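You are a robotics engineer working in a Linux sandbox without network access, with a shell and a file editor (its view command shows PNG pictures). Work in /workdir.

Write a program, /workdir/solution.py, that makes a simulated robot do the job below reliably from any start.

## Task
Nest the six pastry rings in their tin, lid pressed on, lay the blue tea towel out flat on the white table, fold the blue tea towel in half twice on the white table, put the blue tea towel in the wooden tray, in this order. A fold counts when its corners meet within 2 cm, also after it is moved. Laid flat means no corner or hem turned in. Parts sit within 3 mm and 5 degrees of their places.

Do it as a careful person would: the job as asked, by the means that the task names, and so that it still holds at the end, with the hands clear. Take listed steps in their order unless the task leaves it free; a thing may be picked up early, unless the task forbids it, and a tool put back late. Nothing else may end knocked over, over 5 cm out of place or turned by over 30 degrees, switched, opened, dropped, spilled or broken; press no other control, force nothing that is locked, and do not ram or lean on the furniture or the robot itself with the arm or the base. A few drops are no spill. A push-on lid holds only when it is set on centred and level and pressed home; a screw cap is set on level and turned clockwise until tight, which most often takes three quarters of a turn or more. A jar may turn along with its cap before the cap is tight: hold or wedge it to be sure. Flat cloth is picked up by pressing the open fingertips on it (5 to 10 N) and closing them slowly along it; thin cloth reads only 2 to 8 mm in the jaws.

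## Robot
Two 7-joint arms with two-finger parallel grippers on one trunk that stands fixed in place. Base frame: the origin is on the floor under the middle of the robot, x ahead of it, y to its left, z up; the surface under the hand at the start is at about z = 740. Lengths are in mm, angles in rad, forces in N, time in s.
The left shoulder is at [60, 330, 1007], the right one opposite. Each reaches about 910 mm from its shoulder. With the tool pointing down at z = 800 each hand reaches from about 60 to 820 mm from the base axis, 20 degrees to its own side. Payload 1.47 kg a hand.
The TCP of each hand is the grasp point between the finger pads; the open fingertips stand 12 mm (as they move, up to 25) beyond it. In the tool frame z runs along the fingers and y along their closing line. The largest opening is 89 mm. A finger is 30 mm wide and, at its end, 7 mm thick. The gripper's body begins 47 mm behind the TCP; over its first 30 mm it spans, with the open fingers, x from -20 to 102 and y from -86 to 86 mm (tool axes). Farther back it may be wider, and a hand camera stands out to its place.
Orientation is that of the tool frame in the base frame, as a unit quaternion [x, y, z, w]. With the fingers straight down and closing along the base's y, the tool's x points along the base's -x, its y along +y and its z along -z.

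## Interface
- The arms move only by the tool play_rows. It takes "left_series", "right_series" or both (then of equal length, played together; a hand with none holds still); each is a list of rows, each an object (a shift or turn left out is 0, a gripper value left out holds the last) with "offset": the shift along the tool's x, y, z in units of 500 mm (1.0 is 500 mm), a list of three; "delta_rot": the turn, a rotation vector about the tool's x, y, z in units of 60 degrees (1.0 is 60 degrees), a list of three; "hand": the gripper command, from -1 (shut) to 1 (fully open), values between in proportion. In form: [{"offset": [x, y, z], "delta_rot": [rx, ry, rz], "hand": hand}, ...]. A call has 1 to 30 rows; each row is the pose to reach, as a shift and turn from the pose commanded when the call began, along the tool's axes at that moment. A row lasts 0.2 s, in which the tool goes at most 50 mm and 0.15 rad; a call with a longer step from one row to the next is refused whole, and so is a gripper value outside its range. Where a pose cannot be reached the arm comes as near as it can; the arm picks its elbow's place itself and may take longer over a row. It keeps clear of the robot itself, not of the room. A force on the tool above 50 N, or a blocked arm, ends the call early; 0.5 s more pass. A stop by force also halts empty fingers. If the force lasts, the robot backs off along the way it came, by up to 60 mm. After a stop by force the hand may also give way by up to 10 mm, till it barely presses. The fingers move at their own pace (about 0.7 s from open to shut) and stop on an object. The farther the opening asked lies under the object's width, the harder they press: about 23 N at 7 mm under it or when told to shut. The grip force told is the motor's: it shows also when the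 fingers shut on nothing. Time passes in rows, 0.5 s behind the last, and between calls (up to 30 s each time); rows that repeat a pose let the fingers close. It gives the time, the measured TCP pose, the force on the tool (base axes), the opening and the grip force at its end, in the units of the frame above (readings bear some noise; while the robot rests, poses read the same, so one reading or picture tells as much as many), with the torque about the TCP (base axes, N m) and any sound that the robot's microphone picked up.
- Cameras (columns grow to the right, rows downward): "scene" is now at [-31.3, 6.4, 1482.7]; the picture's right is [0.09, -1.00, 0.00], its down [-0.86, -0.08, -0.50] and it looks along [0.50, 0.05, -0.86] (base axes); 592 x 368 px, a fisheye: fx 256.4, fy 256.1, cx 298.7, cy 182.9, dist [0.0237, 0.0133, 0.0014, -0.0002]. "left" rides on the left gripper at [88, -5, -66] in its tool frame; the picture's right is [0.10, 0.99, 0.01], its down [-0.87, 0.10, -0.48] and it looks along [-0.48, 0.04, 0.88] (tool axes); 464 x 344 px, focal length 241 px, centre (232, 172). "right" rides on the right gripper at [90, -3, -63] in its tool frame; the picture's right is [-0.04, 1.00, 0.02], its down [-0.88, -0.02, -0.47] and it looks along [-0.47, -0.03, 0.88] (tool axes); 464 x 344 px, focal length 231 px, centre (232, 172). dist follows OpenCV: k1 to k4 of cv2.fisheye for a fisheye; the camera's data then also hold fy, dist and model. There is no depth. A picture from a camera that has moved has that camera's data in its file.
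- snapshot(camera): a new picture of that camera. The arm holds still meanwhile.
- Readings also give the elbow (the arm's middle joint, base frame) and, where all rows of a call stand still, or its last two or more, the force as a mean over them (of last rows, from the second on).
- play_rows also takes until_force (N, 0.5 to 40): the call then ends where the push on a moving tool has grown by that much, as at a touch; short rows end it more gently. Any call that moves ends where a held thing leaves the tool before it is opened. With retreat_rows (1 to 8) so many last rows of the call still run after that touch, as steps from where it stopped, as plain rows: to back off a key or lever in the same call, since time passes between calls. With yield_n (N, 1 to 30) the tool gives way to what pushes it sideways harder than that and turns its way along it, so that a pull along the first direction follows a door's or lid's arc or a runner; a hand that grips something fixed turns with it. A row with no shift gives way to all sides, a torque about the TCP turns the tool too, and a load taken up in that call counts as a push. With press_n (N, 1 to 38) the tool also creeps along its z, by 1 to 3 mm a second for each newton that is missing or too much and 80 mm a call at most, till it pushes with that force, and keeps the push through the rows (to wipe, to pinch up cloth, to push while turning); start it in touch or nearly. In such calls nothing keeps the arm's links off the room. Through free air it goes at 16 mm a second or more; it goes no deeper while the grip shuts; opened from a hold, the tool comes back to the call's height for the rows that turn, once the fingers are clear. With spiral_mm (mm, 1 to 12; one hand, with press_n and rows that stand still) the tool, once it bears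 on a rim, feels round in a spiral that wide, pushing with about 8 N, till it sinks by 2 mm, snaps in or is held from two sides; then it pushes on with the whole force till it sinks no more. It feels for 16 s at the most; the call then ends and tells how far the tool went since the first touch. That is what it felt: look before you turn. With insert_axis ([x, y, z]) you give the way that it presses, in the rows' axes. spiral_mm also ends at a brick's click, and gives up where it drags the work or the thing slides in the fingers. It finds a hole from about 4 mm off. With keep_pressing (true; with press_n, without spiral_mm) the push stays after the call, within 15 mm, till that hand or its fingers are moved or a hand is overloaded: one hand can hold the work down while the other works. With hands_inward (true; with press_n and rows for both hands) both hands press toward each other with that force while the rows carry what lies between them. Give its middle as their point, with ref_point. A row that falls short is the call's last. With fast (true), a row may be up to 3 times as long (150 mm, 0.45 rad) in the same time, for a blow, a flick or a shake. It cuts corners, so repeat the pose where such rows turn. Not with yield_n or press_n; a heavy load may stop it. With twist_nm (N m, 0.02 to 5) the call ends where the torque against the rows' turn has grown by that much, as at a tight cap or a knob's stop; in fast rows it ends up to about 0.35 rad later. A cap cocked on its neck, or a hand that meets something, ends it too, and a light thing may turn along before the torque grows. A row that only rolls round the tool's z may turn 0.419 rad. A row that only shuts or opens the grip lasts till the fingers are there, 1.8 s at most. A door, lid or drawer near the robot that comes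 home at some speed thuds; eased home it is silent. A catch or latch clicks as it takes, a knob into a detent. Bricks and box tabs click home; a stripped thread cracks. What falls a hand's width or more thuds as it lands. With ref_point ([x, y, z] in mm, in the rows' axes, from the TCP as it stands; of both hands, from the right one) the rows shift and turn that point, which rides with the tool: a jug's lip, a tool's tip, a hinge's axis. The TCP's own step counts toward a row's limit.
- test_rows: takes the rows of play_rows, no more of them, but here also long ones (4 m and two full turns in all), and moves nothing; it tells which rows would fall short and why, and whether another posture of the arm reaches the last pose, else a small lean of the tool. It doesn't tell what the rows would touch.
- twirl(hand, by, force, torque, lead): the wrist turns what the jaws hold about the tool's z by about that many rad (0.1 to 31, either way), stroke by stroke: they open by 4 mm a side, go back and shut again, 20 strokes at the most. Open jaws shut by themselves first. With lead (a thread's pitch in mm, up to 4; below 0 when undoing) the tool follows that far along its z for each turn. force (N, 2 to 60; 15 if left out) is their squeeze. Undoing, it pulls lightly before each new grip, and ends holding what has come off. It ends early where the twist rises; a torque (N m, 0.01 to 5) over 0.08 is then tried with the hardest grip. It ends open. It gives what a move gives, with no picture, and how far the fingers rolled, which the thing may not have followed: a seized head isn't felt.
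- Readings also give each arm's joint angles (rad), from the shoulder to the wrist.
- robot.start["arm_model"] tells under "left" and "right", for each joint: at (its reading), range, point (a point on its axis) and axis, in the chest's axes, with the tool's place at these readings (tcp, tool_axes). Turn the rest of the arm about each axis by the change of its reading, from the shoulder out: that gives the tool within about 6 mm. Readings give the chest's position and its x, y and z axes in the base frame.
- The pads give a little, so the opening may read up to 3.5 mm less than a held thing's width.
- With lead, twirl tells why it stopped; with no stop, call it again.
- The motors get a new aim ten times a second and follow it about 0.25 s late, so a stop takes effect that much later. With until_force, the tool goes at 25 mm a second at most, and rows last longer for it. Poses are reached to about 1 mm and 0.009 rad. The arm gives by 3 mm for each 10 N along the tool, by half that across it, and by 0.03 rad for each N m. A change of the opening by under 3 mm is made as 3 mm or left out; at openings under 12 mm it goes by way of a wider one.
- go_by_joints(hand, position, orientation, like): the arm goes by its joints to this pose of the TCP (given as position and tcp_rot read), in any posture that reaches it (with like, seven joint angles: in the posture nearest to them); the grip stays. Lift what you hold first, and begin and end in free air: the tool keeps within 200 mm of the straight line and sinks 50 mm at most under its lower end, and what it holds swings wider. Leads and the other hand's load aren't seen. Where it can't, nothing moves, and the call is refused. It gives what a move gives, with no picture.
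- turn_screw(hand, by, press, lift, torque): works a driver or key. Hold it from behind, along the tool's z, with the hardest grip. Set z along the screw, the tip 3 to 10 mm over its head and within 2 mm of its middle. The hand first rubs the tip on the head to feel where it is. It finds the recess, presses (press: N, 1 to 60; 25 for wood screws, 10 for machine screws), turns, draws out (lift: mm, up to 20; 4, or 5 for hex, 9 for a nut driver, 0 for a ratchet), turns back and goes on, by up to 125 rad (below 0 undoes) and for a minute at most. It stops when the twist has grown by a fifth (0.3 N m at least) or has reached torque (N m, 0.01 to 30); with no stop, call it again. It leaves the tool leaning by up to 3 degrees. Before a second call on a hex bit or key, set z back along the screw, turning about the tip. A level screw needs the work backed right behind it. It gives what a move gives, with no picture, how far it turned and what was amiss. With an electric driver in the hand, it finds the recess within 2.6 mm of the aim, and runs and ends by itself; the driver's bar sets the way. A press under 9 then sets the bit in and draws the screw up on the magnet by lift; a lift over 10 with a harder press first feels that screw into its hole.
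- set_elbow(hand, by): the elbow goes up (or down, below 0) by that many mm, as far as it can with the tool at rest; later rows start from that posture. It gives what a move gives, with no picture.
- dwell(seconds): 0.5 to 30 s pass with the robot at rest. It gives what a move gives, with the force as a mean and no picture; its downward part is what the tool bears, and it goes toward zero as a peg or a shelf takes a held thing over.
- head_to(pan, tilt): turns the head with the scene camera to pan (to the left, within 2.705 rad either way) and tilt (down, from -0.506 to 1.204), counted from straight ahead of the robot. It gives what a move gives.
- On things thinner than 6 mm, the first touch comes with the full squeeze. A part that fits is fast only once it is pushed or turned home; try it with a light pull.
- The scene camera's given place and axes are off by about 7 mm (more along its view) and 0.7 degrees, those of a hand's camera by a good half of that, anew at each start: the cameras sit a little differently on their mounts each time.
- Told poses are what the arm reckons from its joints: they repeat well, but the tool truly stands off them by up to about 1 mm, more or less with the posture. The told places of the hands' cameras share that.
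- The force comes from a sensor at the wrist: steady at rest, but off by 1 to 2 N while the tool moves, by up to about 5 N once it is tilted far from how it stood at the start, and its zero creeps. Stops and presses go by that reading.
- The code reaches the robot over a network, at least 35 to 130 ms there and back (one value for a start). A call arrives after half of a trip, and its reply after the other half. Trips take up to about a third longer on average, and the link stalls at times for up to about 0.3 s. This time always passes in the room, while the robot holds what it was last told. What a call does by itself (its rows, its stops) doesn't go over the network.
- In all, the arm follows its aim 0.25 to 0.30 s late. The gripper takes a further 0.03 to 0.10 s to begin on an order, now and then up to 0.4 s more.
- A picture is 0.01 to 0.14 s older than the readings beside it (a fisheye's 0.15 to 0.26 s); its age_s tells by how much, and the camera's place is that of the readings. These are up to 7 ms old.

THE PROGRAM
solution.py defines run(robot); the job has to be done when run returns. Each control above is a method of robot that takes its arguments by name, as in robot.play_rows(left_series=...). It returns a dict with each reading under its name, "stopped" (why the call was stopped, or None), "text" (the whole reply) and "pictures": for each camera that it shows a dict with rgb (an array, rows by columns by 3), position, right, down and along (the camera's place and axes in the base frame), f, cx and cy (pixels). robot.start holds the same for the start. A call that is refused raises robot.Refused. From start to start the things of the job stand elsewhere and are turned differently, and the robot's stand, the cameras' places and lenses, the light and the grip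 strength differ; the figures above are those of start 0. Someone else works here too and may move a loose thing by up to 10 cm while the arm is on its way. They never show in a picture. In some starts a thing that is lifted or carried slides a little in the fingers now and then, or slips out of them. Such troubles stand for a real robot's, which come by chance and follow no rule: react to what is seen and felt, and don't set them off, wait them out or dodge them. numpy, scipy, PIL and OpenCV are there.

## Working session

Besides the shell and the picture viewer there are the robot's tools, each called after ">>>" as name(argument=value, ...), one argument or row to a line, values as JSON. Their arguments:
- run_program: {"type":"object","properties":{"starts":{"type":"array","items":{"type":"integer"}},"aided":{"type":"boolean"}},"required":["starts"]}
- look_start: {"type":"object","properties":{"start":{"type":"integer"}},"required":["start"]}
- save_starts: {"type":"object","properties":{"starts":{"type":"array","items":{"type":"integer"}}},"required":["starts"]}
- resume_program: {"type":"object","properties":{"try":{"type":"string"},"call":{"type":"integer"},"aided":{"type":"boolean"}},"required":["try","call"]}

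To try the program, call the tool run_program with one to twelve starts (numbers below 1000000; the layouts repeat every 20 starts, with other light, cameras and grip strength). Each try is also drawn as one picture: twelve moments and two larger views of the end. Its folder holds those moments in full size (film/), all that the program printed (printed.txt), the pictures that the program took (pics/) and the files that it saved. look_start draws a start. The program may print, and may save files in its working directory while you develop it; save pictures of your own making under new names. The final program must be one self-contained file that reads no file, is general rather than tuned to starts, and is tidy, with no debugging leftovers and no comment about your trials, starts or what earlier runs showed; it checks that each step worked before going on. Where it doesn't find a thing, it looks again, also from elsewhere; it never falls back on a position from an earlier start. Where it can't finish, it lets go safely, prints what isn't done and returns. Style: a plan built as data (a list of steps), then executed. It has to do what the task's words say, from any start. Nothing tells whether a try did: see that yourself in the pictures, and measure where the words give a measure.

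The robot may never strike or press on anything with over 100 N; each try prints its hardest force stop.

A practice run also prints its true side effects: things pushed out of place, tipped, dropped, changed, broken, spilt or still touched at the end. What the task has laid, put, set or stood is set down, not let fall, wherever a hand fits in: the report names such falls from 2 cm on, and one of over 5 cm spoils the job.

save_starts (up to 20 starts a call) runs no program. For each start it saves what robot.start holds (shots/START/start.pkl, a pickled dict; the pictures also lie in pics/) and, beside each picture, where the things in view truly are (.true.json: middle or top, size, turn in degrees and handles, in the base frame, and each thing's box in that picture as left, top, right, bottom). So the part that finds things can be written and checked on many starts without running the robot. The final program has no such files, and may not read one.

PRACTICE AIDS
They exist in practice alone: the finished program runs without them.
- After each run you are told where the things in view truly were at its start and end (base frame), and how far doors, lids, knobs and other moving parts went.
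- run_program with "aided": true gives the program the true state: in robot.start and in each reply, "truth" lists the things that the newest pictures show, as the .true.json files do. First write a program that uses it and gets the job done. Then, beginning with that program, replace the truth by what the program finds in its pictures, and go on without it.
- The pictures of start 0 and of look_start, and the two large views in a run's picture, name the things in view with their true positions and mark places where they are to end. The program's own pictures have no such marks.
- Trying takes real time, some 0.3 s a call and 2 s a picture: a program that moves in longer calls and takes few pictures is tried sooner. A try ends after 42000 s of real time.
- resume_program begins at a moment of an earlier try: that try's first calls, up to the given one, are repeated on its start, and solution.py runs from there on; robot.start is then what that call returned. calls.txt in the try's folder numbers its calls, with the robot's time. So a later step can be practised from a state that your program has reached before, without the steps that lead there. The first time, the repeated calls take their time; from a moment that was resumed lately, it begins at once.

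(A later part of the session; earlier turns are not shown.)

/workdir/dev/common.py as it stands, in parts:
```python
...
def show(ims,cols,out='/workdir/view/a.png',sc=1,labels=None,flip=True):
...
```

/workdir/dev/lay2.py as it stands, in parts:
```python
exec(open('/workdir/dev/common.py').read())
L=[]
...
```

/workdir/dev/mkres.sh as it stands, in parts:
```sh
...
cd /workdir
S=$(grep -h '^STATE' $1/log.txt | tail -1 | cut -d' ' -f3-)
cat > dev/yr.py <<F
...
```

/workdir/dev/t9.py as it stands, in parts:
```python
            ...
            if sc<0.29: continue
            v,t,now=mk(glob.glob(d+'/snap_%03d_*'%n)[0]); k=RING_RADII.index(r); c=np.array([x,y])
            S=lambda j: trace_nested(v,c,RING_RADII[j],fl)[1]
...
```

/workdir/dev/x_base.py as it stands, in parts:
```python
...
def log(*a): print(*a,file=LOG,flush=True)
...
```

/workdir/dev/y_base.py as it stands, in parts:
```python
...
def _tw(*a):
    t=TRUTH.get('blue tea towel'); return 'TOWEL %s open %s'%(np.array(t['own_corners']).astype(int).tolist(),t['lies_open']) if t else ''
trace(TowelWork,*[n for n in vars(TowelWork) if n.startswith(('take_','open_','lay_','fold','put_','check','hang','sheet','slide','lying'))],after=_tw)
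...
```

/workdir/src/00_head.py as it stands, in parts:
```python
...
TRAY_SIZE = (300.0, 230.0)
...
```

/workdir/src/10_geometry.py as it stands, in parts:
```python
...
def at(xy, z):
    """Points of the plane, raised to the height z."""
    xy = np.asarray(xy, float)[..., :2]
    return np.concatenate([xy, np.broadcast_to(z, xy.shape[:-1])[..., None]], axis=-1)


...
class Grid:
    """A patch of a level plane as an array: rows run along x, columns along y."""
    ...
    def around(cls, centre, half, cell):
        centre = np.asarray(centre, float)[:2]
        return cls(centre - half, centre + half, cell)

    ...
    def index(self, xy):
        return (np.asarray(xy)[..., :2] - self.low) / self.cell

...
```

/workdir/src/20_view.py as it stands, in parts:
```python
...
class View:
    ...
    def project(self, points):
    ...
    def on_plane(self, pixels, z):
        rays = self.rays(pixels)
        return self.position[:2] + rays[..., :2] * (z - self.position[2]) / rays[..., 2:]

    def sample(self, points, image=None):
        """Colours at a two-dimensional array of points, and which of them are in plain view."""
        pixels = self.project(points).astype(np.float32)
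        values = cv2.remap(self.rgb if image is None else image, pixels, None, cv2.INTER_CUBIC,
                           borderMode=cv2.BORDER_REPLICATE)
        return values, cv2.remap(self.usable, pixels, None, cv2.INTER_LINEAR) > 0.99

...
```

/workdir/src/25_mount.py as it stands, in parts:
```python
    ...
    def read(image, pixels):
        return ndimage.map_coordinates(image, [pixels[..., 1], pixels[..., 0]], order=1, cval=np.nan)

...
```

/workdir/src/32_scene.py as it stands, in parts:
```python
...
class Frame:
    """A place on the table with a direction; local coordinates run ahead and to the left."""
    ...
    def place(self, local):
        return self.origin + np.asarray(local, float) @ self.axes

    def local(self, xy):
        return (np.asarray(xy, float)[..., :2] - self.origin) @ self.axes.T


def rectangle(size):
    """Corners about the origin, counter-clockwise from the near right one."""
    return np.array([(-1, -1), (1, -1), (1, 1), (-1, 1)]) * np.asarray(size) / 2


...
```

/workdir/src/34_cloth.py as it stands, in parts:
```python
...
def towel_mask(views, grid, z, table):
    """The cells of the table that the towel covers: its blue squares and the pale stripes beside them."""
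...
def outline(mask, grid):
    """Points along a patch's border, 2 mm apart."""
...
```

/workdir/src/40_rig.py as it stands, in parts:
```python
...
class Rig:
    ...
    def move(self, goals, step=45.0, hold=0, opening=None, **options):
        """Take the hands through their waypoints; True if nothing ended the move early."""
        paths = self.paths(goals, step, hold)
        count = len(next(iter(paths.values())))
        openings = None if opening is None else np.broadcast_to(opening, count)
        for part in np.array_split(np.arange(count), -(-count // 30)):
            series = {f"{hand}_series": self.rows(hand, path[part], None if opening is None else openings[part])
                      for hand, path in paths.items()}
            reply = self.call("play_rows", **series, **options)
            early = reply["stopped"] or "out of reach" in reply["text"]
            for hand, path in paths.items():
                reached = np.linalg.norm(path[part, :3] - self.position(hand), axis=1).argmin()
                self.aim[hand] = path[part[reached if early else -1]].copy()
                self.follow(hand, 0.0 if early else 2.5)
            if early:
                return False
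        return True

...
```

>>> run_program(
  starts=[1,8,12,5,11,10],
  aided=true,
)

```text
start 1: the program ran to its end; ended at 792 s after 588 calls; force stops 0; side effects: none; picture: runs/051_start1/film.png
truly, at the start (base frame, mm): smallest pastry ring middle [216.0, -105.0, 762.0], turned 157.0 degrees; very small pastry ring middle [342.0, 108.0, 762.0], turned 133.0 degrees; small pastry ring middle [484.0, 111.0, 762.0], turned -119.0 degrees; medium pastry ring middle [306.0, -34.0, 762.0], turned 166.0 degrees; large pastry ring middle [354.0, 206.0, 762.0], turned -99.0 degrees; largest pastry ring middle [328.0, -202.0, 762.0], turned -94.0 degrees; tin lid middle [383.0, 297.0, 761.0], turned -33.0 degrees; blue tea towel middle [469.0, -25.0, 771.0], its own corners [[562.0, 70.0, 749.0], [576.0, -19.0, 748.0], [366.0, -115.0, 748.0], [527.0, 20.0, 790.0]], 18% lying open; white table top [580.0, 320.0, 747.0], turned -94.0 degrees; linen tray top [425.0, -375.0, 753.0], turned -96.0 degrees; ring tin middle [486.0, 218.0, 766.0], turned -150.0 degrees; wooden tray middle [425.0, -375.0, 762.0], turned -96.0 degrees; green t-shirt middle [484.0, 508.0, 775.0], its own corners (two of the hem, then the upper outer ends) [[531.0, 447.0, 749.0], [446.0, 490.0, 748.0], [551.0, 562.0, 748.0], [532.0, 521.0, 783.0]], the middle of its top edge [522.0, 530.0, 776.0], 22% lying open
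truly, at the end (base frame, mm): smallest pastry ring middle [342.0, -63.0, 758.0], turned 70.0 degrees; very small pastry ring middle [487.0, 220.0, 766.0], turned 135.0 degrees; small pastry ring middle [487.0, 218.0, 766.0], turned -89.0 degrees; medium pastry ring middle [488.0, 219.0, 766.0], turned 167.0 degrees; large pastry ring middle [487.0, 220.0, 766.0], turned -99.0 degrees; largest pastry ring middle [487.0, 220.0, 766.0], turned -135.0 degrees; blue tea towel middle [469.0, -25.0, 771.0], its own corners [[562.0, 70.0, 749.0], [576.0, -19.0, 748.0], [366.0, -115.0, 748.0], [527.0, 20.0, 790.0]], 18% lying open; white table top [580.0, 320.0, 747.0], turned -94.0 degrees; linen tray top [425.0, -375.0, 753.0], turned -96.0 degrees; ring tin middle [487.0, 218.0, 766.0], turned -149.0 degrees; wooden tray middle [425.0, -375.0, 762.0], turned -96.0 degrees; green t-shirt middle [484.0, 508.0, 775.0], its own corners (two of the hem, then the upper outer ends) [[531.0, 447.0, 749.0], [446.0, 490.0, 748.0], [551.0, 562.0, 748.0], [532.0, 521.0, 783.0]], the middle of its top edge [522.0, 530.0, 776.0], 22% lying open
nest the largest ring: a part did not arrive in the grip
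nest the smallest ring: a part did not arrive in the grip
nest the smallest ring: a part was not found
nest the smallest ring: a part was not found
nest the smallest ring: a part was not found
nest the smallest ring: a part was not found
nest the smallest ring: a part was not found
nest the smallest ring: a part was not found
Not done: nest the smallest ring; press the lid on; lay the towel out flat; fold the towel in half; fold the towel in half again; put the towel in the tray

start 8: the program ran to its end; ended at 706 s after 361 calls; force stops 1, the hardest at 75 N; side effects: none; picture: runs/051_start8/film.png
truly, at the start (base frame, mm): smallest pastry ring middle [474.0, 29.0, 749.0], turned -151.0 degrees; very small pastry ring middle [306.0, 112.0, 749.0], turned 53.0 degrees; small pastry ring middle [300.0, -129.0, 749.0], turned 176.0 degrees; medium pastry ring middle [362.0, 27.0, 749.0], turned 71.0 degrees; large pastry ring middle [490.0, -241.0, 749.0], turned -107.0 degrees; largest pastry ring middle [308.0, -233.0, 749.0], turned 128.0 degrees; tin lid middle [352.0, 178.0, 748.0], turned 179.0 degrees; blue tea towel middle [499.0, -67.0, 759.0], its own corners [[614.0, 8.0, 740.0], [578.0, -75.0, 742.0], [382.0, -146.0, 735.0], [582.0, -14.0, 783.0]], 16% lying open; white table top [566.0, 264.0, 734.0], turned -90.0 degrees; linen tray top [441.0, -435.0, 740.0], turned -87.0 degrees; ring tin middle [479.0, 169.0, 753.0], turned -139.0 degrees; green t-shirt middle [456.0, 444.0, 763.0], its own corners (two of the hem, then the upper outer ends) [[508.0, 386.0, 736.0], [419.0, 423.0, 736.0], [519.0, 503.0, 736.0], [503.0, 461.0, 771.0]], the middle of its top edge [492.0, 469.0, 764.0], 22% lying open; wooden tray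 middle [441.0, -435.0, 749.0], turned -87.0 degrees
truly, at the end (base frame, mm): tin lid middle [481.0, 170.0, 779.0], turned 179.0 degrees; blue tea towel middle [468.0, -443.0, 746.0], its own corners [[472.0, -452.0, 753.0], [569.0, -507.0, 741.0], [574.0, -518.0, 741.0], [572.0, -506.0, 762.0]], 25% lying open; white table top [566.0, 264.0, 734.0], turned -90.0 degrees; linen tray top [441.0, -435.0, 740.0], turned -87.0 degrees; ring tin middle [481.0, 170.0, 753.0], turned -139.0 degrees; wooden tray middle [441.0, -435.0, 749.0], turned -87.0 degrees
lay the towel out flat: the towel is not in the grip
put the towel in the tray: the fingers closed on something other than the towel
put the towel in the tray: the towel does not lie folded in the tray
fold the towel in half again: the towel does not lie squarely folded
fold the towel in half: the towel does not lie squarely folded
lay the towel out flat: the towel does not lie flat
time up

start 12: the program ran to its end; ended at 691 s after 357 calls; force stops 0; side effects: none; picture: runs/051_start12/film.png
truly, at the start (base frame, mm): smallest pastry ring middle [496.0, 101.0, 761.0], turned 93.0 degrees; very small pastry ring middle [382.0, -237.0, 761.0], turned -166.0 degrees; small pastry ring middle [597.0, 5.0, 761.0], turned 66.0 degrees; medium pastry ring middle [436.0, 31.0, 761.0], turned -80.0 degrees; large pastry ring middle [455.0, -59.0, 761.0], turned -5.0 degrees; largest pastry ring middle [370.0, -331.0, 761.0], turned -97.0 degrees; tin lid middle [509.0, 193.0, 760.0], turned -103.0 degrees; blue tea towel middle [641.0, -216.0, 768.0], its own corners [[739.0, -103.0, 767.0], [744.0, -202.0, 747.0], [547.0, -325.0, 747.0], [575.0, -144.0, 773.0]], 23% lying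 open; white table top [728.0, 169.0, 746.0], turned -95.0 degrees; linen tray top [590.0, -509.0, 752.0], turned -100.0 degrees; ring tin middle [611.0, 84.0, 765.0], turned -134.0 degrees; green t-shirt middle [635.0, 359.0, 774.0], its own corners (two of the hem, then the upper outer ends) [[681.0, 296.0, 748.0], [597.0, 341.0, 747.0], [704.0, 411.0, 747.0], [683.0, 371.0, 782.0]], the middle of its top edge [674.0, 380.0, 775.0], 22% lying open; wooden tray middle [590.0, -509.0, 761.0], turned -100.0 degrees
truly, at the end (base frame, mm): tin lid middle [611.0, 84.0, 790.0], turned -103.0 degrees; blue tea towel middle [638.0, -170.0, 747.0], its own corners [[384.0, -307.0, 749.0], [426.0, 15.0, 753.0], [889.0, -35.0, 757.0], [851.0, -358.0, 756.0]], 100% lying open; white table top [728.0, 169.0, 746.0], turned -95.0 degrees; linen tray top [590.0, -509.0, 752.0], turned -100.0 degrees
lay the towel out flat: an arm did not get to its place
lay the towel out flat: an arm did not get to its place
lay the towel out flat: an arm did not get to its place
lay the towel out flat: an arm did not get to its place
time up

start 5: the program ran to its end; ended at 857 s after 416 calls; force stops 0; side effects: none; picture: runs/051_start5/film.png
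truly, at the start (base frame, mm): smallest pastry ring middle [494.0, -46.0, 752.0], turned -124.0 degrees; very small pastry ring middle [404.0, -17.0, 752.0], turned 89.0 degrees; small pastry ring middle [413.0, -287.0, 752.0], turned -68.0 degrees; medium pastry ring middle [441.0, -185.0, 752.0], turned -72.0 degrees; large pastry ring middle [603.0, 31.0, 752.0], turned 87.0 degrees; largest pastry ring middle [478.0, -303.0, 752.0], turned -103.0 degrees; tin lid middle [455.0, 276.0, 751.0], turned -19.0 degrees; blue tea towel middle [604.0, -164.0, 761.0], its own corners [[694.0, -71.0, 738.0], [698.0, -166.0, 738.0], [481.0, -225.0, 738.0], [682.0, -138.0, 770.0]], 18% lying open; white table top [734.0, 210.0, 737.0], turned -94.0 degrees; linen tray top [579.0, -485.0, 743.0], turned -92.0 degrees; ring tin middle [637.0, 119.0, 756.0], turned -105.0 degrees; green t-shirt middle [639.0, 398.0, 765.0], its own corners (two of the hem, then the upper outer ends) [[686.0, 336.0, 739.0], [601.0, 380.0, 738.0], [707.0, 452.0, 738.0], [687.0, 411.0, 774.0]], the middle of its top edge [678.0, 420.0, 766.0], 22% lying open
truly, at the end (base frame, mm): tin lid middle [642.0, 118.0, 781.0], turned -19.0 degrees; blue tea towel middle [674.0, -159.0, 747.0], its own corners [[701.0, -379.0, 771.0], [541.0, -345.0, 738.0], [755.0, -92.0, 768.0], [755.0, 1.0, 759.0]], 42% lying open; white table top [734.0, 210.0, 737.0], turned -94.0 degrees; linen tray top [598.0, -477.0, 743.0], turned -90.0 degrees
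lay the towel out flat: the towel is not in the grip
lay the towel out flat: the towel is not in the grip
lay the towel out flat: the towel does not hang by a short edge
lay the towel out flat: e held thing left the tool; the commanded pose is now the measured one
lay the towel out flat: the towel is not in the grip
time up

start 11: the program ran to its end; ended at 774 s after 391 calls; force stops 0; side effects: none; picture: runs/051_start11/film.png
truly, at the start (base frame, mm): smallest pastry ring middle [465.0, 265.0, 756.0], turned -40.0 degrees; very small pastry ring middle [307.0, 222.0, 756.0], turned -88.0 degrees; small pastry ring middle [463.0, 19.0, 756.0], turned -161.0 degrees; medium pastry ring middle [334.0, -43.0, 756.0], turned 29.0 degrees; large pastry ring middle [349.0, -108.0, 756.0], turned 42.0 degrees; largest pastry ring middle [367.0, -189.0, 756.0], turned -27.0 degrees; tin lid middle [405.0, 120.0, 755.0], turned 2.0 degrees; blue tea towel middle [547.0, -86.0, 761.0], its own corners [[629.0, 32.0, 743.0], [657.0, -62.0, 742.0], [446.0, -185.0, 742.0], [561.0, -93.0, 800.0]], 20% lying open; white table top [611.0, 288.0, 741.0], turned -85.0 degrees; linen tray top [567.0, -378.0, 747.0], turned -78.0 degrees; ring tin middle [513.0, 174.0, 760.0], turned -108.0 degrees; wooden tray middle [567.0, -378.0, 756.0], turned -78.0 degrees; green t-shirt middle [487.0, 459.0, 769.0], its own corners (two of the hem, then the upper outer ends) [[544.0, 405.0, 743.0], [453.0, 435.0, 742.0], [546.0, 523.0, 742.0], [533.0, 479.0, 777.0]], the middle of its top edge [522.0, 487.0, 770.0], 22% lying open
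truly, at the end (base frame, mm): tin lid middle [514.0, 174.0, 785.0], turned 5.0 degrees; blue tea towel middle [431.0, -73.0, 748.0], its own corners [[615.0, -195.0, 750.0], [476.0, -15.0, 742.0], [452.0, 88.0, 742.0], [418.0, -201.0, 744.0]], 46% lying open; white table top [611.0, 288.0, 741.0], turned -85.0 degrees; linen tray top [567.0, -378.0, 747.0], turned -78.0 degrees; green t-shirt middle [487.0, 459.0, 769.0], its own corners (two of the hem, then the upper outer ends) [[544.0, 405.0, 743.0], [453.0, 435.0, 742.0], [546.0, 523.0, 742.0], [533.0, 479.0, 777.0]], the middle of its top edge [522.0, 487.0, 770.0], 22% lying open
press the lid on: a part did not go into its place
lay the towel out flat: e held thing left the tool; the commanded pose is now the measured one
fold the towel in half: the towel does not lie squarely folded
lay the towel out flat: the towel does not lie flat
lay the towel out flat: the towel's far corners do not lie open
time up

start 10: the program ran to its end; ended at 528 s after 299 calls; force stops 0; side effects: none; picture: runs/051_start10/film.png
truly, at the start (base frame, mm): smallest pastry ring middle [294.0, -119.0, 754.0], turned -157.0 degrees; very small pastry ring middle [364.0, -86.0, 754.0], turned 152.0 degrees; small pastry ring middle [524.0, 116.0, 754.0], turned -133.0 degrees; medium pastry ring middle [355.0, -296.0, 754.0], turned -104.0 degrees; large pastry ring middle [273.0, -365.0, 754.0], turned -139.0 degrees; largest pastry ring middle [357.0, -389.0, 754.0], turned -74.0 degrees; tin lid middle [416.0, 15.0, 753.0], turned 115.0 degrees; blue tea towel middle [555.0, -281.0, 761.0], its own corners [[648.0, -175.0, 740.0], [645.0, -254.0, 767.0], [447.0, -386.0, 742.0], [611.0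, -255.0, 777.0]], 19% lying open; white table top [651.0, 106.0, 739.0], turned -97.0 degrees; linen tray top [411.0, -588.0, 745.0], turned -100.0 degrees; ring tin middle [551.0, 29.0, 758.0], turned -68.0 degrees; green t-shirt middle [564.0, 298.0, 767.0], its own corners (two of the hem, then the upper outer ends) [[608.0, 234.0, 740.0], [525.0, 282.0, 740.0], [635.0, 349.0, 740.0], [613.0, 309.0, 775.0]], the middle of its top edge [604.0, 319.0, 768.0], 22% lying open
truly, at the end (base frame, mm): tin lid middle [556.0, 28.0, 783.0], turned 115.0 degrees; blue tea towel middle [547.0, -281.0, 757.0], its own corners [[653.0, -174.0, 740.0], [645.0, -254.0, 767.0], [447.0, -386.0, 740.0], [594.0, -261.0, 778.0]], 21% lying open; white table top [651.0, 106.0, 739.0], turned -97.0 degrees; linen tray top [411.0, -588.0, 745.0], turned -100.0 degrees; wooden tray middle [411.0, -588.0, 754.0], turned -100.0 degrees
lay the towel out flat: the towel is not in the grip
lay the towel out flat: the towel is not in the grip
lay the towel out flat: the towel is not in the grip
lay the towel out flat: the towel is not in the grip
lay the towel out flat: the towel is not in the grip
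lay the towel out flat: the towel is not in the grip
lay the towel out flat: the towel is not in the grip
lay the towel out flat: the towel is not in the grip
lay the towel out flat: the towel is not in the grip
lay the towel out flat: the towel is not in the grip
Not done: lay the towel out flat; fold the towel in half; fold the towel in half again; put the towel in the tray
```

```bash
cd /workdir; cat > dev/lg.py <<'E'
import sys,re,ast,numpy as np
# compact log in lane coordinates
exec(open('/workdir/dev/common.py').read())
def lane_of(d):
    S=[l for l in open(d+'/log.txt') if l.startswith('STATE')]
    if not S: return None,None
    s=ast.literal_eval(S[0].split(' ',2)[2]); tab=Frame(np.array(s['table'][0]),s['table'][1]); tray=Frame(np.array(s['tray'][0]),s['tray'][1])
    left=tab.local(s['tin'])[1]-37; right=tab.local(tray.place(rectangle(TRAY_SIZE)))[:,1].max()
    return Frame(tab.place((0,max((left+right)/2,left-220))),tab.yaw),s['z']
def loc(lane,z,c): c=np.array(c,float); return ' '.join('%d,%d,%d'%(*np.round(lane.local(p)),round(p[2]-z)) for p in c)
if __name__=='__main__':
  for d in sys.argv[1:]:
    lane,z=lane_of(d); print('==',d); on=False; call=''; sn=''
    if lane is None: continue
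    for l in open(d+'/log.txt'):
        on|=l.startswith('STATE')
        m=re.match(r'  #(\d+)( snap (\d+))?',l)
        if m:
            call=m[1]; sn=m[3] or sn
            if on and re.search('left the tool|force on the tool|blocked',l): print('   ',re.sub(r'\s+',' ',l)[:200])
        if on and 'out of reach' in l: print('   #'+call,l.split(' ')[0],l[l.find('(row'):][:80].strip())
        if not on or not re.match('<|STUCK|STEP|TOWEL',l) or re.match('< (take_tip|take_any|take_low|open|lay|fold|sheet|put|check|hang |take_dia|take_short|take_next|find_tray|slide)|TOWEL hang',l): continue
        l=l.strip().replace('(., ','').replace(' -> None','').replace(', ',',').replace('< ','').replace(' {}','')
        if l.startswith('hanging'): l=l.split('TOWEL')[0]
        l=re.sub(r'Tip\((\[.*?\])',lambda m:'(%d,%d'%tuple(lane.local(eval(m[1]))),l)
        l=re.sub(r'Frame\((\[.*?\]) (.*?)\)',lambda m:'F(%.0f,%.0f %.1f)'%(*lane.local(eval(m[1])),float(m[2])-np.degrees(lane.yaw)),l)
        l=re.sub(r'\(array.*?Sheet\((\[\[.*?\]\])',lambda m:' '.join('%.0f,%.0f'%tuple(p) for p in lane.local(np.array(eval(m[1]))+0.5*np.sign(eval(m[1])))),l)
        l=re.sub(r'TOWEL([^\[]*)(\[\[.*?\]\])',lambda m:'T'+m[1]+loc(lane,z,eval(m[2])),l)
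        l=re.sub(r',\{(left|right):[-0-9.]+(,right:[-0-9.]+)?\}','',l).replace('.00','').replace('left','L').replace('right','R')
        if l.startswith('gather'): l='gather '+l.split()[-1]
        print('s'+sn,l[:190])
E
python3 dev/lg.py runs/051_start{8,12}
```

```text
== runs/051_start8
s41 STEP lay the towel out flat call 148 min 4
s44 scoop {L:(233,-84 to103 a2.10)},52) (2.70,88.50)
s45 hanging_length R) -> 427 
s47 scoop {R:(55,-101 to55 a1.79)},42) (2.70,1.90)
s47 stretch 600) -> 426.53 (2.70,1.90)
s49 scoop {L:(379,169 to-129 a1.02)},52) (11,88.90)
s50 hanging_length R) -> 460 
s52 STUCK the towel is not in the grip
s52 STEP lay the towel out flat call 204 min 13
s55 scoop {L:(65,73 to14 a1.56)},42) (1.90,88.90)
s56 hanging_length R) -> 532 
s58 scoop {R:(194,-51 to128 a1.36)},42) (1.90,1.90)
s58 stretch 600) -> 470.86 (1.90,1.90)
s60 scoop {R:(276,120 to-160 a1.58)},42) (1.90,2.30)
s60 stretch 345) -> 280.24 (1.90,2.30)
s63 scoop {L:(302,148 to-135 a1.57),R:(301,-177 to135 a1.56)},42) (2.30,1.90)
s63 take_corners array(599,2),1) -> True T 161,162,0 149,-154,10 270,-156,19 271,124,19 open 0.54
s63 stretch 345) -> 272.28 (2.30,1.90)
s66 T lay_flat 41,176,3 46,-152,10 504,-164,10 510,148,0 open 0.98 top 753.0 sides [328,458,312,469]
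s68 fit_sheet 46,-155 507,-160 513,159 40,179 sides[460,319,472,333] flaw13.1) T 41,176,3 46,-152,10 505,-166,7 512,155,0 open 0.98
s68 STEP fold the towel in half call 268 min 21
s70 fit_sheet 46,-154 507,-160 513,159 41,179 sides[460,319,471,333] flaw12.9) T 41,176,3 46,-152,10 505,-166,7 512,155,0 open 0.98
s70 gather (2.30,2.30)
s72 fit_sheet 94,-165 322,-165 326,164 93,175 sides[228,328,232,339] flaw9.0) T 97,172,12 96,-155,11 93,-168,5 100,165,8 open 0.51
s72 STEP fold the towel in half again call 282 min 22
s74 fit_sheet 92,-165 322,-165 326,165 94,174 sides[230,330,232,338] flaw9.4) T 97,172,12 96,-155,11 93,-168,5 100,165,8 open 0.51
s76 fit_sheet 0,-180 205,-183 208,152 1,158 sides[205,335,206,337] flaw13.0) T -24,157,-3 -25,-167,3 -20,-181,-13 -20,149,-7 open 0.5
s76 clasp R,[202.4,72.9],[0.0,-1.0],-3.13) (88.90,2.70)
s76 scoop {L:(207,152 to-136 a1.57)},46,1.50) (2.30,2.70)
s78 lying_end (.) -> F(89,-101 -1.9) T 325,-89,158 97,-99,9 82,-97,6 325,-93,148 open 0.38
s80 fit_sheet 84,-101 261,-103 258,135 88,127 sides[177,237,170,228] flaw8.2) T 99,-98,16 97,-99,9 82,-97,6 104,-96,13 open 0.27
s80 STEP put the towel in the tray call 313 min 26
s84 fit_sheet 85,-100 261,-103 258,136 87,127 sides[176,239,170,226] flaw5.9) T 99,-98,16 97,-99,9 82,-97,6 104,-96,13 open 0.27
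s84 STUCK the fingers closed on something other than the towel
s86 fit_sheet 91,-96 263,-104 259,136 86,127 sides[171,239,172,223] flaw11.3) T 103,-97,22 118,-83,0 97,-87,0 110,-93,14 open 0.27
s86 STEP put the towel in the tray call 331 min 26
s90 fit_sheet 92,-98 263,-103 258,135 86,128 sides[170,238,172,226] flaw11.2) T 103,-97,22 118,-83,0 97,-87,0 110,-93,14 open 0.27
s90 scoop {R:(92,-97 to45 a1.57)},80) (88.50,5.30)
s91 fit_sheet 126,-445 361,-455 362,-307 129,-297 sides[235,147,233,148] flaw10.1) T 246,-368,18 343,-424,6 347,-435,6 346,-423,27 open 0.25
s91 STUCK the towel does not lie folded in the tray
s93 fit_sheet 128,-383 325,-385 281,-283 121,-284 sides[197,111,160,99] flaw15.5) T 246,-368,18 343,-424,6 347,-435,6 346,-423,27 open 0.25
s93 STUCK the towel does not lie squarely folded
s95 fit_sheet 119,-383 356,-385 311,-275 117,-285 sides[237,118,194,98] flaw9.8) T 246,-368,18 343,-424,6 347,-435,6 346,-423,27 open 0.25
s95 STUCK the towel does not lie squarely folded
s97 fit_sheet 123,-382 368,-384 355,-277 129,-284 sides[245,108,226,98] flaw8.3) T 246,-368,18 343,-424,6 347,-435,6 346,-423,27 open 0.25
s97 STUCK the towel does not lie flat
== runs/051_start12
s42 STEP lay the towel out flat call 160 min 4
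s45 scoop {R:(185,-185 to50 a1.49)},42) (88.80,2)
s46 hanging_length L) -> 532 
s48 scoop {L:(46,41 to-66 a1.08)},52) (3.30,2)
s48 stretch 600) -> 457.44 (3.30,2)
s50 scoop {L:(225,164 to-36 a1.58)},42) (2,88.40)
s51 hanging_length R) -> 505 
s53 scoop {R:(211,-59 to108 a1.60)},42) (2,2)
s53 stretch 600) -> 554.26 (2,2)
s55 scoop {R:(259,84 to180 a1.61)},42) (2,2)
s55 stretch 345) -> 289.28 (2,2)
s58 scoop {L:(307,155 to-140 a1.62),R:(306,-175 to128 a1.51)},42) (2,2.30)
s58 take_corners array(600,2),1) -> True T 171,-141,34 144,153,3 277,130,22 279,-149,30 open 0.56
s58 stretch 345) -> 294.29 (2,2.30)
s61 T lay_flat 43,-169,6 51,156,11 507,154,19 509,-159,9 open 1.0 top 765.0 sides [325,456,313,466]
   #252 left (row 9: the arm is stretched; short by 12.0 mm and 0.035 rad)
s61 STUCK an arm did not get to its place
s61 STEP lay the towel out flat call 253 min 17
s64 scoop {L:(57,170 to-50 a1.55),R:(56,-161 to39 a1.55)},42) (2.30,2)
s64 take_corners array(710,2),-1) -> True T 79,-130,33 83,148,36 526,176,4 523,-148,10 open 0.98
s64 stretch 345) -> 281.47 (2.30,2)
s67 scoop {L:(294,175 to-140 a1.60),R:(300,-152 to131 a1.56)},42) (2,2.30)
s67 take_corners array(585,2),1) -> True T 135,-158,9 100,157,9 270,148,26 274,-125,31 open 0.52
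s67 stretch 345) -> 282.18 (2,2.30)
s70 T lay_flat 45,-160,7 61,170,11 520,156,7 511,-159,8 open 0.99 top 757.0 sides [331,459,315,465]
   #286 left (row 8: the arm is stretched; short by 5.0 mm and 0.017 rad)
s70 STUCK an arm did not get to its place
s70 STEP lay the towel out flat call 287 min 21
s73 scoop {L:(92,143 to-52 a1.59),R:(74,-185 to36 a1.55)},42) (2.30,2)
s73 take_corners array(681,2),-1) -> True T 104,-164,31 118,120,29 562,123,4 526,-188,1 open 0.98
s73 stretch 345) -> 295.75 (2.30,2)
s76 scoop {L:(308,197 to-139 a1.67),R:(323,-125 to133 a1.65)},42) (2,2.30)
s76 take_corners array(608,2),1) -> True T 110,-153,6 99,153,3 280,172,19 296,-101,30 open 0.55
s76 stretch 345) -> 289.07 (2,2.30)
s79 T lay_flat 46,-157,3 58,166,9 521,164,10 512,-156,8 open 1.0 top 758.0 sides [323,462,320,465]
   #321 left (row 9: the arm is stretched; short by 8.0 mm and 0.017 rad)
s79 STUCK an arm did not get to its place
s79 STEP lay the towel out flat call 322 min 24
s82 scoop {L:(67,164 to-56 a1.62),R:(47,-159 to39 a1.55)},42) (2.30,2)
s82 take_corners array(708,2),-1) -> True T 77,-140,34 85,131,18 525,167,3 514,-160,10 open 0.98
s82 stretch 345) -> 294.45 (2.30,2)
s85 scoop {L:(305,200 to-138 a1.64),R:(325,-126 to134 a1.53)},42) (2,2.30)
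s85 take_corners array(610,2),1) -> True T 114,-148,7 109,156,3 275,176,18 300,-100,29 open 0.55
s85 stretch 345) -> 291.19 (2,2.30)
s88 T lay_flat 47,-158,3 58,167,7 520,157,10 510,-163,9 open 1.0 top 757.0 sides [325,461,320,463]
   #355 left (row 9: the arm is stretched; short by 9.0 mm and 0.017 rad)
s88 STUCK an arm did not get to its place
```

```bash
cd /workdir && python3 dev/lg.py runs/051_start{5,11}; grep -B9 -m1 "^STUCK the towel is not" runs/051_start10/log.txt | cut -c1-200;  grep -B3 "^STUCK the towel is not" runs/051_start10/log.txt | grep press | cut -c1-200
```

```text
== runs/051_start5
s42 STEP lay the towel out flat call 168 min 5
s45 STUCK the towel is not in the grip
s45 STEP lay the towel out flat call 180 min 6
s48 scoop {R:(123,-93 to-4 a1.40)},42) (88.90,2.10)
s49 hanging_length L) -> 571 
s51 STUCK the towel is not in the grip
s51 STEP lay the towel out flat call 206 min 10
s54 scoop {L:(153,84 to-123 a1.54)},42) (2.10,88.90)
s55 hanging_length R) -> 526 
s57 scoop {R:(138,-79 to77 a1.55)},42) (2.10,2.10)
s57 stretch 600) -> 545.95 (2.10,2.10)
s59 scoop {R:(176,72 to174 a1.60)},42) (2.10,2.10)
s59 stretch 345) -> 257.61 (2.10,2.10)
s60 stretch 345) -> 221.21 (2.10,2.10)
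s61 STUCK the towel does not hang by a short edge
s61 STEP lay the towel out flat call 254 min 16
s64 scoop {L:(133,151 to-40 a1.55)},42) (2.10,88.90)
s65 hanging_length R) -> 424 
s67 scoop {R:(159,-88 to59 a1.13)},52) (2.10,2.90)
s67 stretch 600) -> 387.60 (2.10,2.90)
s69 scoop {L:(136,-29 to6 a1.60)},42) (1.60,88.90)
s70 hanging_length R) -> 550 
s72 scoop {R:(90,-80 to89 a1.54)},42) (1.60,12)
s72 stretch 600) -> 556.48 (1.60,12)
s74 scoop {R:(220,40 to172 a1.63)},42) (1.60,1.60)
     #319 play 13 t=611 real 8.5 stopped in row 13 (left hand): the held thing left the tool; th ('l', [544.0, -19.5, 1237.2], [0.0, 0.7, -0.2], 0.0) ('r', [534.4, -238.5, 1237.2], [1.2, 0.3, -0.6], 1.6) 
s74 STUCK stopped in row 13 (L hand): the held thing L the tool; the commanded pose is now the measured one
s74 STEP lay the towel out flat call 326 min 24
s77 scoop {R:(142,-180 to49 a2.61)},52) (88.90,4.70)
s78 hanging_length L) -> 376 
s80 scoop {L:(217,110 to-80 a1.12)},52) (5.20,4.70)
s80 stretch 600) -> 383.97 (5.20,4.70)
s82 scoop {R:(223,-197 to25 a1.54)},42) (88.90,2.30)
s83 hanging_length L) -> 493 
s85 scoop {L:(123,67 to-107 a2.54)},52) (3.10,2.30)
s85 stretch 600) -> 439.79 (3.10,2.30)
s87 scoop {L:(282,188 to-74 a1.42)},42) (3.90,88.90)
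s88 hanging_length R) -> 430 
s90 scoop {R:(173,-82 to105 a1.70)},42) (3.90,2.90)
s90 stretch 600) -> 397.69 (3.90,2.90)
s92 STUCK the towel is not in the grip
== runs/051_start11
s43 STEP lay the towel out flat call 152 min 4
s46 scoop {L:(182,49 to-50 a1.79)},42) (2.90,88.90)
s47 hanging_length R) -> 379 
s49 scoop {R:(175,-64 to110 a1.32)},42) (2.30,2.30)
s49 stretch 600) -> 351.62 (2.30,2.90)
s51 scoop {L:(56,1 to21 a1.53)},42) (1.30,88.40)
     #191 play 20 t=307 real 14.1 stopped in row 15 (left hand): the held thing left the tool; th ('l', [412.3, -86.4, 1188.1], [0.6, -0.4, 0.7], 0.0) 
s51 STUCK stopped in row 15 (L hand): the held thing L the tool; the commanded pose is now the measured one
s51 STEP lay the towel out flat call 194 min 10
s54 scoop {L:(72,-75 to13 a2.11)},52) (3.90,88.40)
s55 hanging_length R) -> 403 
s57 scoop {R:(130,-125 to95 a1.13)},52) (3.90,3.10)
s57 stretch 600) -> 422.23 (3.90,3.10)
s59 scoop {L:(143,90 to-7 a1.57)},42) (2.30,88.90)
s60 hanging_length R) -> 508 
s62 scoop {R:(141,-61 to109 a1.54)},42) (2.30,2.30)
s62 stretch 600) -> 539.25 (2.30,2.30)
s64 scoop {R:(254,82 to-173 a1.59)},42) (2.30,2.10)
s64 stretch 345) -> 296.24 (2.30,2.10)
s67 scoop {L:(303,192 to-128 a1.60),R:(319,-131 to143 a1.60)},42) (2.30,2.30)
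s67 take_corners array(605,2),1) -> True T 281,164,19 292,-108,35 154,-152,7 127,155,27 open 0.56
s67 stretch 345) -> 278.72 (2.10,2.10)
s70 T lay_flat 517,158,1 503,-153,21 47,-164,3 60,160,13 open 0.98 top 762.0 sides [311,456,324,457]
s72 fit_sheet 43,-159 515,-163 517,162 49,171 sides[471,324,468,329] flaw10.6) T 522,159,1 515,-164,17 48,-164,3 60,158,13 open 1.0
s72 STEP fold the towel in half call 286 min 22
s74 fit_sheet 43,-159 516,-163 517,163 49,171 sides[472,325,467,329] flaw9.8) T 522,159,1 515,-164,17 48,-164,3 60,158,13 open 1.0
s74 gather (2.30,2.30)
s76 fit_sheet 88,-178 313,-169 324,166 88,169 sides[224,335,236,346] flaw15.1) T 92,165,10 88,-163,1 106,-179,12 98,144,15 open 0.52
s76 STUCK the towel does not lie squarely folded
s78 fit_sheet 89,-177 313,-168 324,175 87,167 sides[223,342,237,344] flaw13.0) T 92,165,10 88,-163,1 106,-179,12 98,144,15 open 0.52
s78 STUCK the towel does not lie flat
s78 STEP lay the towel out flat call 306 min 24
s81 scoop {L:(90,169 to-41 a1.58)},42) (1.60,88.90)
s82 hanging_length R) -> 439 
s84 scoop {R:(202,-182 to87 a1.26)},42) (1.60,2.10)
s84 stretch 600) -> 506.53 (1.60,2.10)
s86 scoop {L:(149,16 to4 a1.65)},42) (2.10,88.90)
s87 hanging_length R) -> 505 
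s89 scoop {R:(177,-115 to114 a1.53)},42) (2.10,2.90)
s89 stretch 600) -> 513.24 (2.10,2.90)
s91 scoop {R:(219,102 to-163 a1.55)},42) (2.10,2.10)
s91 stretch 345) -> 263.23 (2.10,2.10)
s92 stretch 345) -> 289.36 (2.10,2.10)
s95 take_corners array(585,2),1) -> False T 310,-150,9 186,41,1 171,146,1 113,-139,3 open 0.46
s95 STUCK the towel's far corners do not lie open
  #189 snap 50 scene
  #190 play 11  t=299 real 2.3    ('r', [578.6, -229.6, 1126.0], [0.2, -0.2, -0.6], 88.9)
  #191 snap 51 right
  #192 play 12  t=302 real 2.8    ('r', [251.7, -482.9, 1076.5], [0.2, -0.1, -0.3], 88.9)
  #193 play 18  t=307 real 3.5    ('l', [476.5, -205.6, 888.7], [0.0, 0.3, -0.6], 88.9)
  #194 snap 52 left
  #195 play 6  t=309 real 5.4    ('l', [490.9, -209.9, 766.7], [0.0, -0.3, 5.3], 41.8)
  #196 play 13 {'press_n': 7} t=312 real 17.7    ('l', [502.9, -226.7, 767.1], [-0.9, 1.9, 6.6], 0.0)
  #197 play 1  t=313 real 3.8    ('l', [501.9, -226.9, 784.1], [0.0, 0.0, -0.3], 0.0)
STUCK the towel is not in the grip
  #196 play 13 {'press_n': 7} t=312 real 17.7    ('l', [502.9, -226.7, 767.1], [-0.9, 1.9, 6.6], 0.0)
  #207 play 13 {'press_n': 7} t=335 real 22.8    ('l', [500.4, -225.9, 766.7], [-1.4, 1.4, 7.3], 0.0)
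  #218 play 13 {'press_n': 7} t=358 real 17.3    ('l', [498.9, -224.4, 766.9], [-1.3, 1.8, 7.4], 0.0)
  #229 play 13 {'press_n': 7} t=381 real 13.1    ('l', [498.6, -222.6, 766.9], [-1.1, 2.0, 6.7], 0.0)
  #240 play 13 {'press_n': 7} t=404 real 19.4    ('l', [497.1, -220.6, 766.7], [-0.8, 2.2, 7.5], 0.0)
  #251 play 13 {'press_n': 7} t=427 real 17.4    ('l', [496.6, -220.0, 766.5], [-1.5, 1.8, 7.7], 0.0)
  #262 play 13 {'press_n': 7} t=450 real 8.9    ('l', [497.7, -219.1, 766.6], [-1.2, 1.5, 7.1], 0.0)
  #274 play 13 {'press_n': 7} t=475 real 9.0    ('l', [496.8, -218.9, 766.7], [-1.0, 2.4, 7.8], 0.0)
  #285 play 13 {'press_n': 7} t=498 real 9.1    ('l', [495.4, -218.5, 767.0], [-1.5, 1.4, 8.2], 0.0)
  #296 play 13 {'press_n': 7} t=521 real 9.6    ('l', [494.2, -216.8, 766.7], [-1.1, 2.3, 7.8], 0.0)
```

```bash
cd /workdir && cat > dev/tv.py <<'E'
# tv.py half cell cols run:snap ... : top views about the spot the hand pinched next (from the log), with the jaws' path
exec(open('/workdir/dev/lg.py').read().replace("__name__=='__main__'","0"))
half,cell,cols=map(float,sys.argv[1:4]); ims=[]; labs=[]
for a in sys.argv[4:]:
    r,n=a.split(':'); d=glob.glob('/workdir/runs/'+r.replace('_','_start'))[0]; lane,z=lane_of(d); f=glob.glob(d+'/snap_%03d_*'%int(n))[0]
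    v,tr,now=mk(f); L=open(d+'/log.txt').read().split(' snap %d '%int(n))[1].split('\n')
    k=[i for i,l in enumerate(L) if 'press_n' in l]; pts=[eval(re.findall(r"\('[lr]', (\[.*?\])",L[i])[-1]) for i in (k[0]-1,k[0])] if k else []
    c=v.on_plane(np.array([v.picture['cx'],v.picture['cy']]),z) if half>150 or not pts else pts[0][:2]
    if 'scene' in f: c=lane.place((220,0))
    G=Grid.around(c,half,cell); im,seen=v.sample(at(G.xy,z+3)); im=np.clip(im*190/np.percentile(im,90)*seen[...,None],0,255).astype(np.uint8).copy()
    ix=lambda p:tuple(int(round(x)) for x in G.index(p)[::-1])
    try:
        for p in outline(towel_mask([v],G,z+3,lane),G)[::2]: cv2.circle(im,ix(p),0,(0,255,0),-1)
    except Stuck: pass
    for p,col in zip(pts,((255,255,0),(255,128,0))): cv2.circle(im,ix(p),3,col,-1)
    for p in tr.get('blue tea towel',{}).get('own_corners',[]): cv2.circle(im,ix(v.on_plane(v.project(np.array(p)),z+3)),3,(255,0,0),-1)
    ims.append(im); labs.append(a)
show(ims,int(cols),labels=labs)
E
python3 dev/tv.py 100 0.7 5 051_10:52 051_5:45 051_5:51 051_5:92 051_8:52 051_11:51 051_5:69 051_5:74 051_5:72 051_11:81
```

```text
(no output)
```

View /workdir/view/a.png

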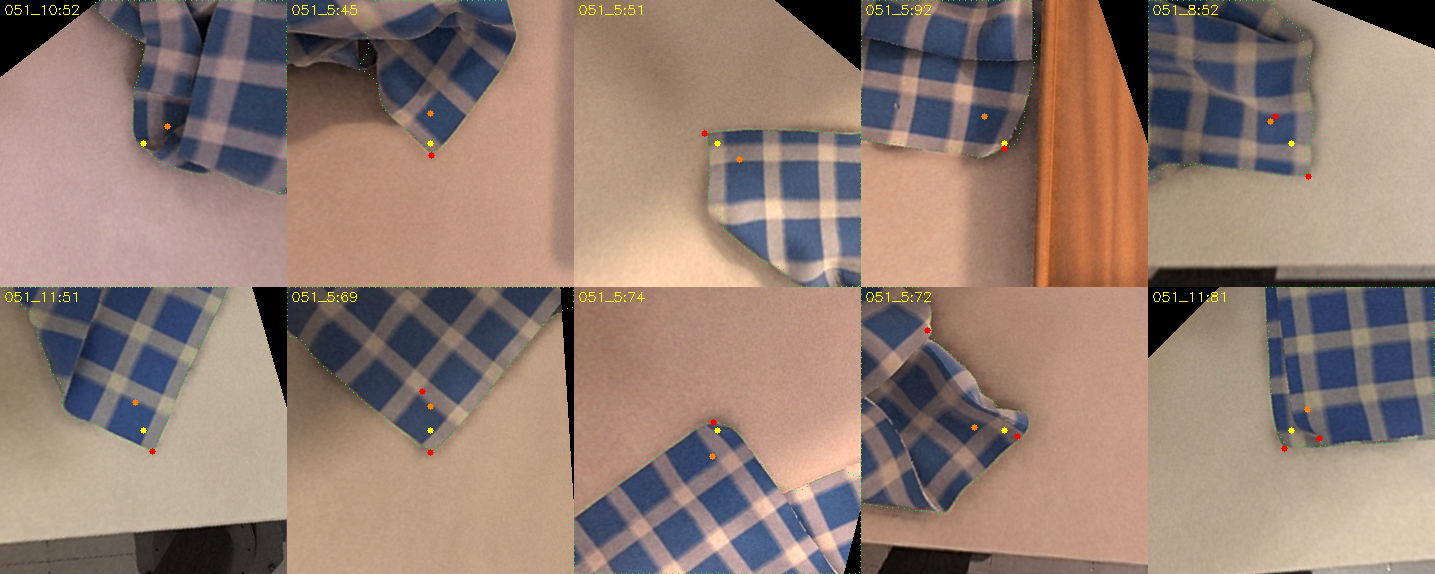

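```bash
cd /workdir && cat > dev/pinches.py <<'E'
import re,glob,sys,collections,numpy as np
R=collections.defaultdict(list)
for d in sorted(sum([glob.glob('/workdir/runs/%s_start*'%p) for p in sys.argv[1:]],[])):
    try: L=open(d+'/log.txt').read().split('\n')
    except: continue
    L=[l for l in L if l.startswith('  #')]
    for i,l in enumerate(L[:-2]):
        if "'press_n': 7" in l:
            g=lambda l:{m[0]:(eval(m[1]),eval(m[2]),float(m[3])) for m in re.findall(r"\('([lr])', (\[.*?\]), (\[.*?\]), ([0-9.]+)\)",l)}
            a,b,c=g(L[i-1]),g(l),g(L[i+1])
            for h in b:
                if h in a and h in c:
                    sh=np.linalg.norm(np.subtract(a[h][0],b[h][0])[:2]); R[(round(a[h][2]/2)*2,'scoop' if sh>10 else 'gather',len(b))].append(c[h][2])
for k in sorted(R): print(k,len(R[k]),' '.join('%.1f'%x for x in sorted(R[k])))
E
python3 dev/pinches.py '03[1-6]' 051; grep -A12 "snap 45 " runs/051_start5/log.txt | cut -c1-150 | head -5;  grep -A5 "snap 51 " runs/051_start5/log.txt | cut -c1-150; grep -A8 "snap 84 " runs/051_start8/log.txt | cut -c1-220 | grep -v '^<'
```

```text
(40, 'gather', 1) 2 2.5 2.5
(40, 'scoop', 1) 1 2.5
(42, 'scoop', 1) 43 0.0 0.0 0.0 0.0 0.0 0.0 0.0 0.0 0.0 0.0 0.0 0.0 0.0 1.3 1.6 1.6 1.6 1.9 1.9 1.9 2.0 2.0 2.0 2.0 2.1 2.1 2.1 2.1 2.1 2.1 2.1 2.1 2.1 2.3 2.3 2.3 2.3 2.3 2.9 2.9 2.9 3.9 12.0
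(42, 'scoop', 2) 24 1.9 2.0 2.0 2.0 2.0 2.0 2.0 2.0 2.0 2.2 2.3 2.3 2.3 2.3 2.3 2.3 2.3 2.3 2.3 2.3 2.3 2.3 2.5 2.5
(46, 'gather', 2) 12 2.3 2.3 2.3 2.3 2.3 2.3 2.3 2.5 2.5 2.9 4.0 4.0
(46, 'scoop', 1) 2 0.0 2.3
(46, 'scoop', 2) 2 28.5 32.3
(52, 'scoop', 1) 66 1.6 1.6 1.9 2.0 2.0 2.0 2.0 2.2 2.3 2.3 2.3 2.3 2.3 2.3 2.3 2.3 2.3 2.3 2.3 2.5 2.5 2.5 2.5 2.5 2.5 2.5 2.6 2.6 2.6 2.6 2.6 2.6 2.6 2.7 2.8 2.8 2.8 2.9 2.9 2.9 2.9 2.9 2.9 3.1 3.1 3.1 3.1 3.1 3.2 3.2 3.3 3.3 3.3 3.6 3.9 4.0 4.4 4.7 5.2 6.0 6.5 6.5 6.8 10.1 10.4 11.0
(80, 'scoop', 1) 2 5.3 79.4
  #174 snap 45 right
  #175 play 6  t=270 real 4.0    ('r', [489.6, -225.5, 763.8], [-0.2, 0.1, 0.1], 42.4)
  #176 play 13 {'press_n': 7} t=274 real 22.3    ('r', [511.0, -225.5, 763.6], [-1.9, 0.3, 7.4], 0.0)
  #177 play 1  t=275 real 4.9    ('r', [510.0, -226.1, 781.2], [0.2, 0.3, -0.5], 0.0)
STUCK the towel is not in the grip
  #196 snap 51 left
  #197 play 6  t=323 real 7.3    ('l', [522.2, -49.7, 764.3], [0.0, 0.1, 0.1], 42.4)
  #198 play 13 {'press_n': 7} t=326 real 14.3    ('l', [511.4, -64.9, 763.6], [0.0, 1.7, 7.7], 0.0)
  #199 play 1  t=327 real 5.2    ('l', [509.0, -65.7, 780.3], [0.1, 0.1, 0.2], 0.0)
STUCK the towel is not in the grip
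  #200 play 14  t=330 real 15.0    ('l', [523.5, 17.6, 1192.1], [-0.1, -0.1, -0.2], 0.0) ('r', [501.3, -275.2, 1191.4], [0.5, -0.2, -0.7], 2.1)
  #322 snap 84 right
  #323 play 13  t=627 real 2.2    ('l', [250.0, 480.6, 1080.5], [0.3, -0.3, -0.5], 88.5)
  #324 play 22  t=632 real 5.0    ('r', [334.9, -154.4, 758.1], [0.0, 0.4, 0.8], 79.4)
  #325 play 20 {'press_n': 7} t=636 real 15.9 ol passed its limit at 75 N (the readings are from after the stop); th   ('r', [353.6, -140.4, 762.7], [0.4, 1.7, 2.6], 38.0)
  #326 play 1  t=637 real 4.1    ('r', [352.8, -141.8, 762.1], [0.2, 0.5, 0.1], 79.4)
STUCK the fingers closed on something other than the towel
  #327 play 22  t=642 real 8.6    ('l', [250.2, 480.4, 1080.4], [-0.3, -0.3, -0.4], 88.5) ('r', [250.1, -483.2, 1078.0], [0.2, 0.4, 0.4], 88.9)
```

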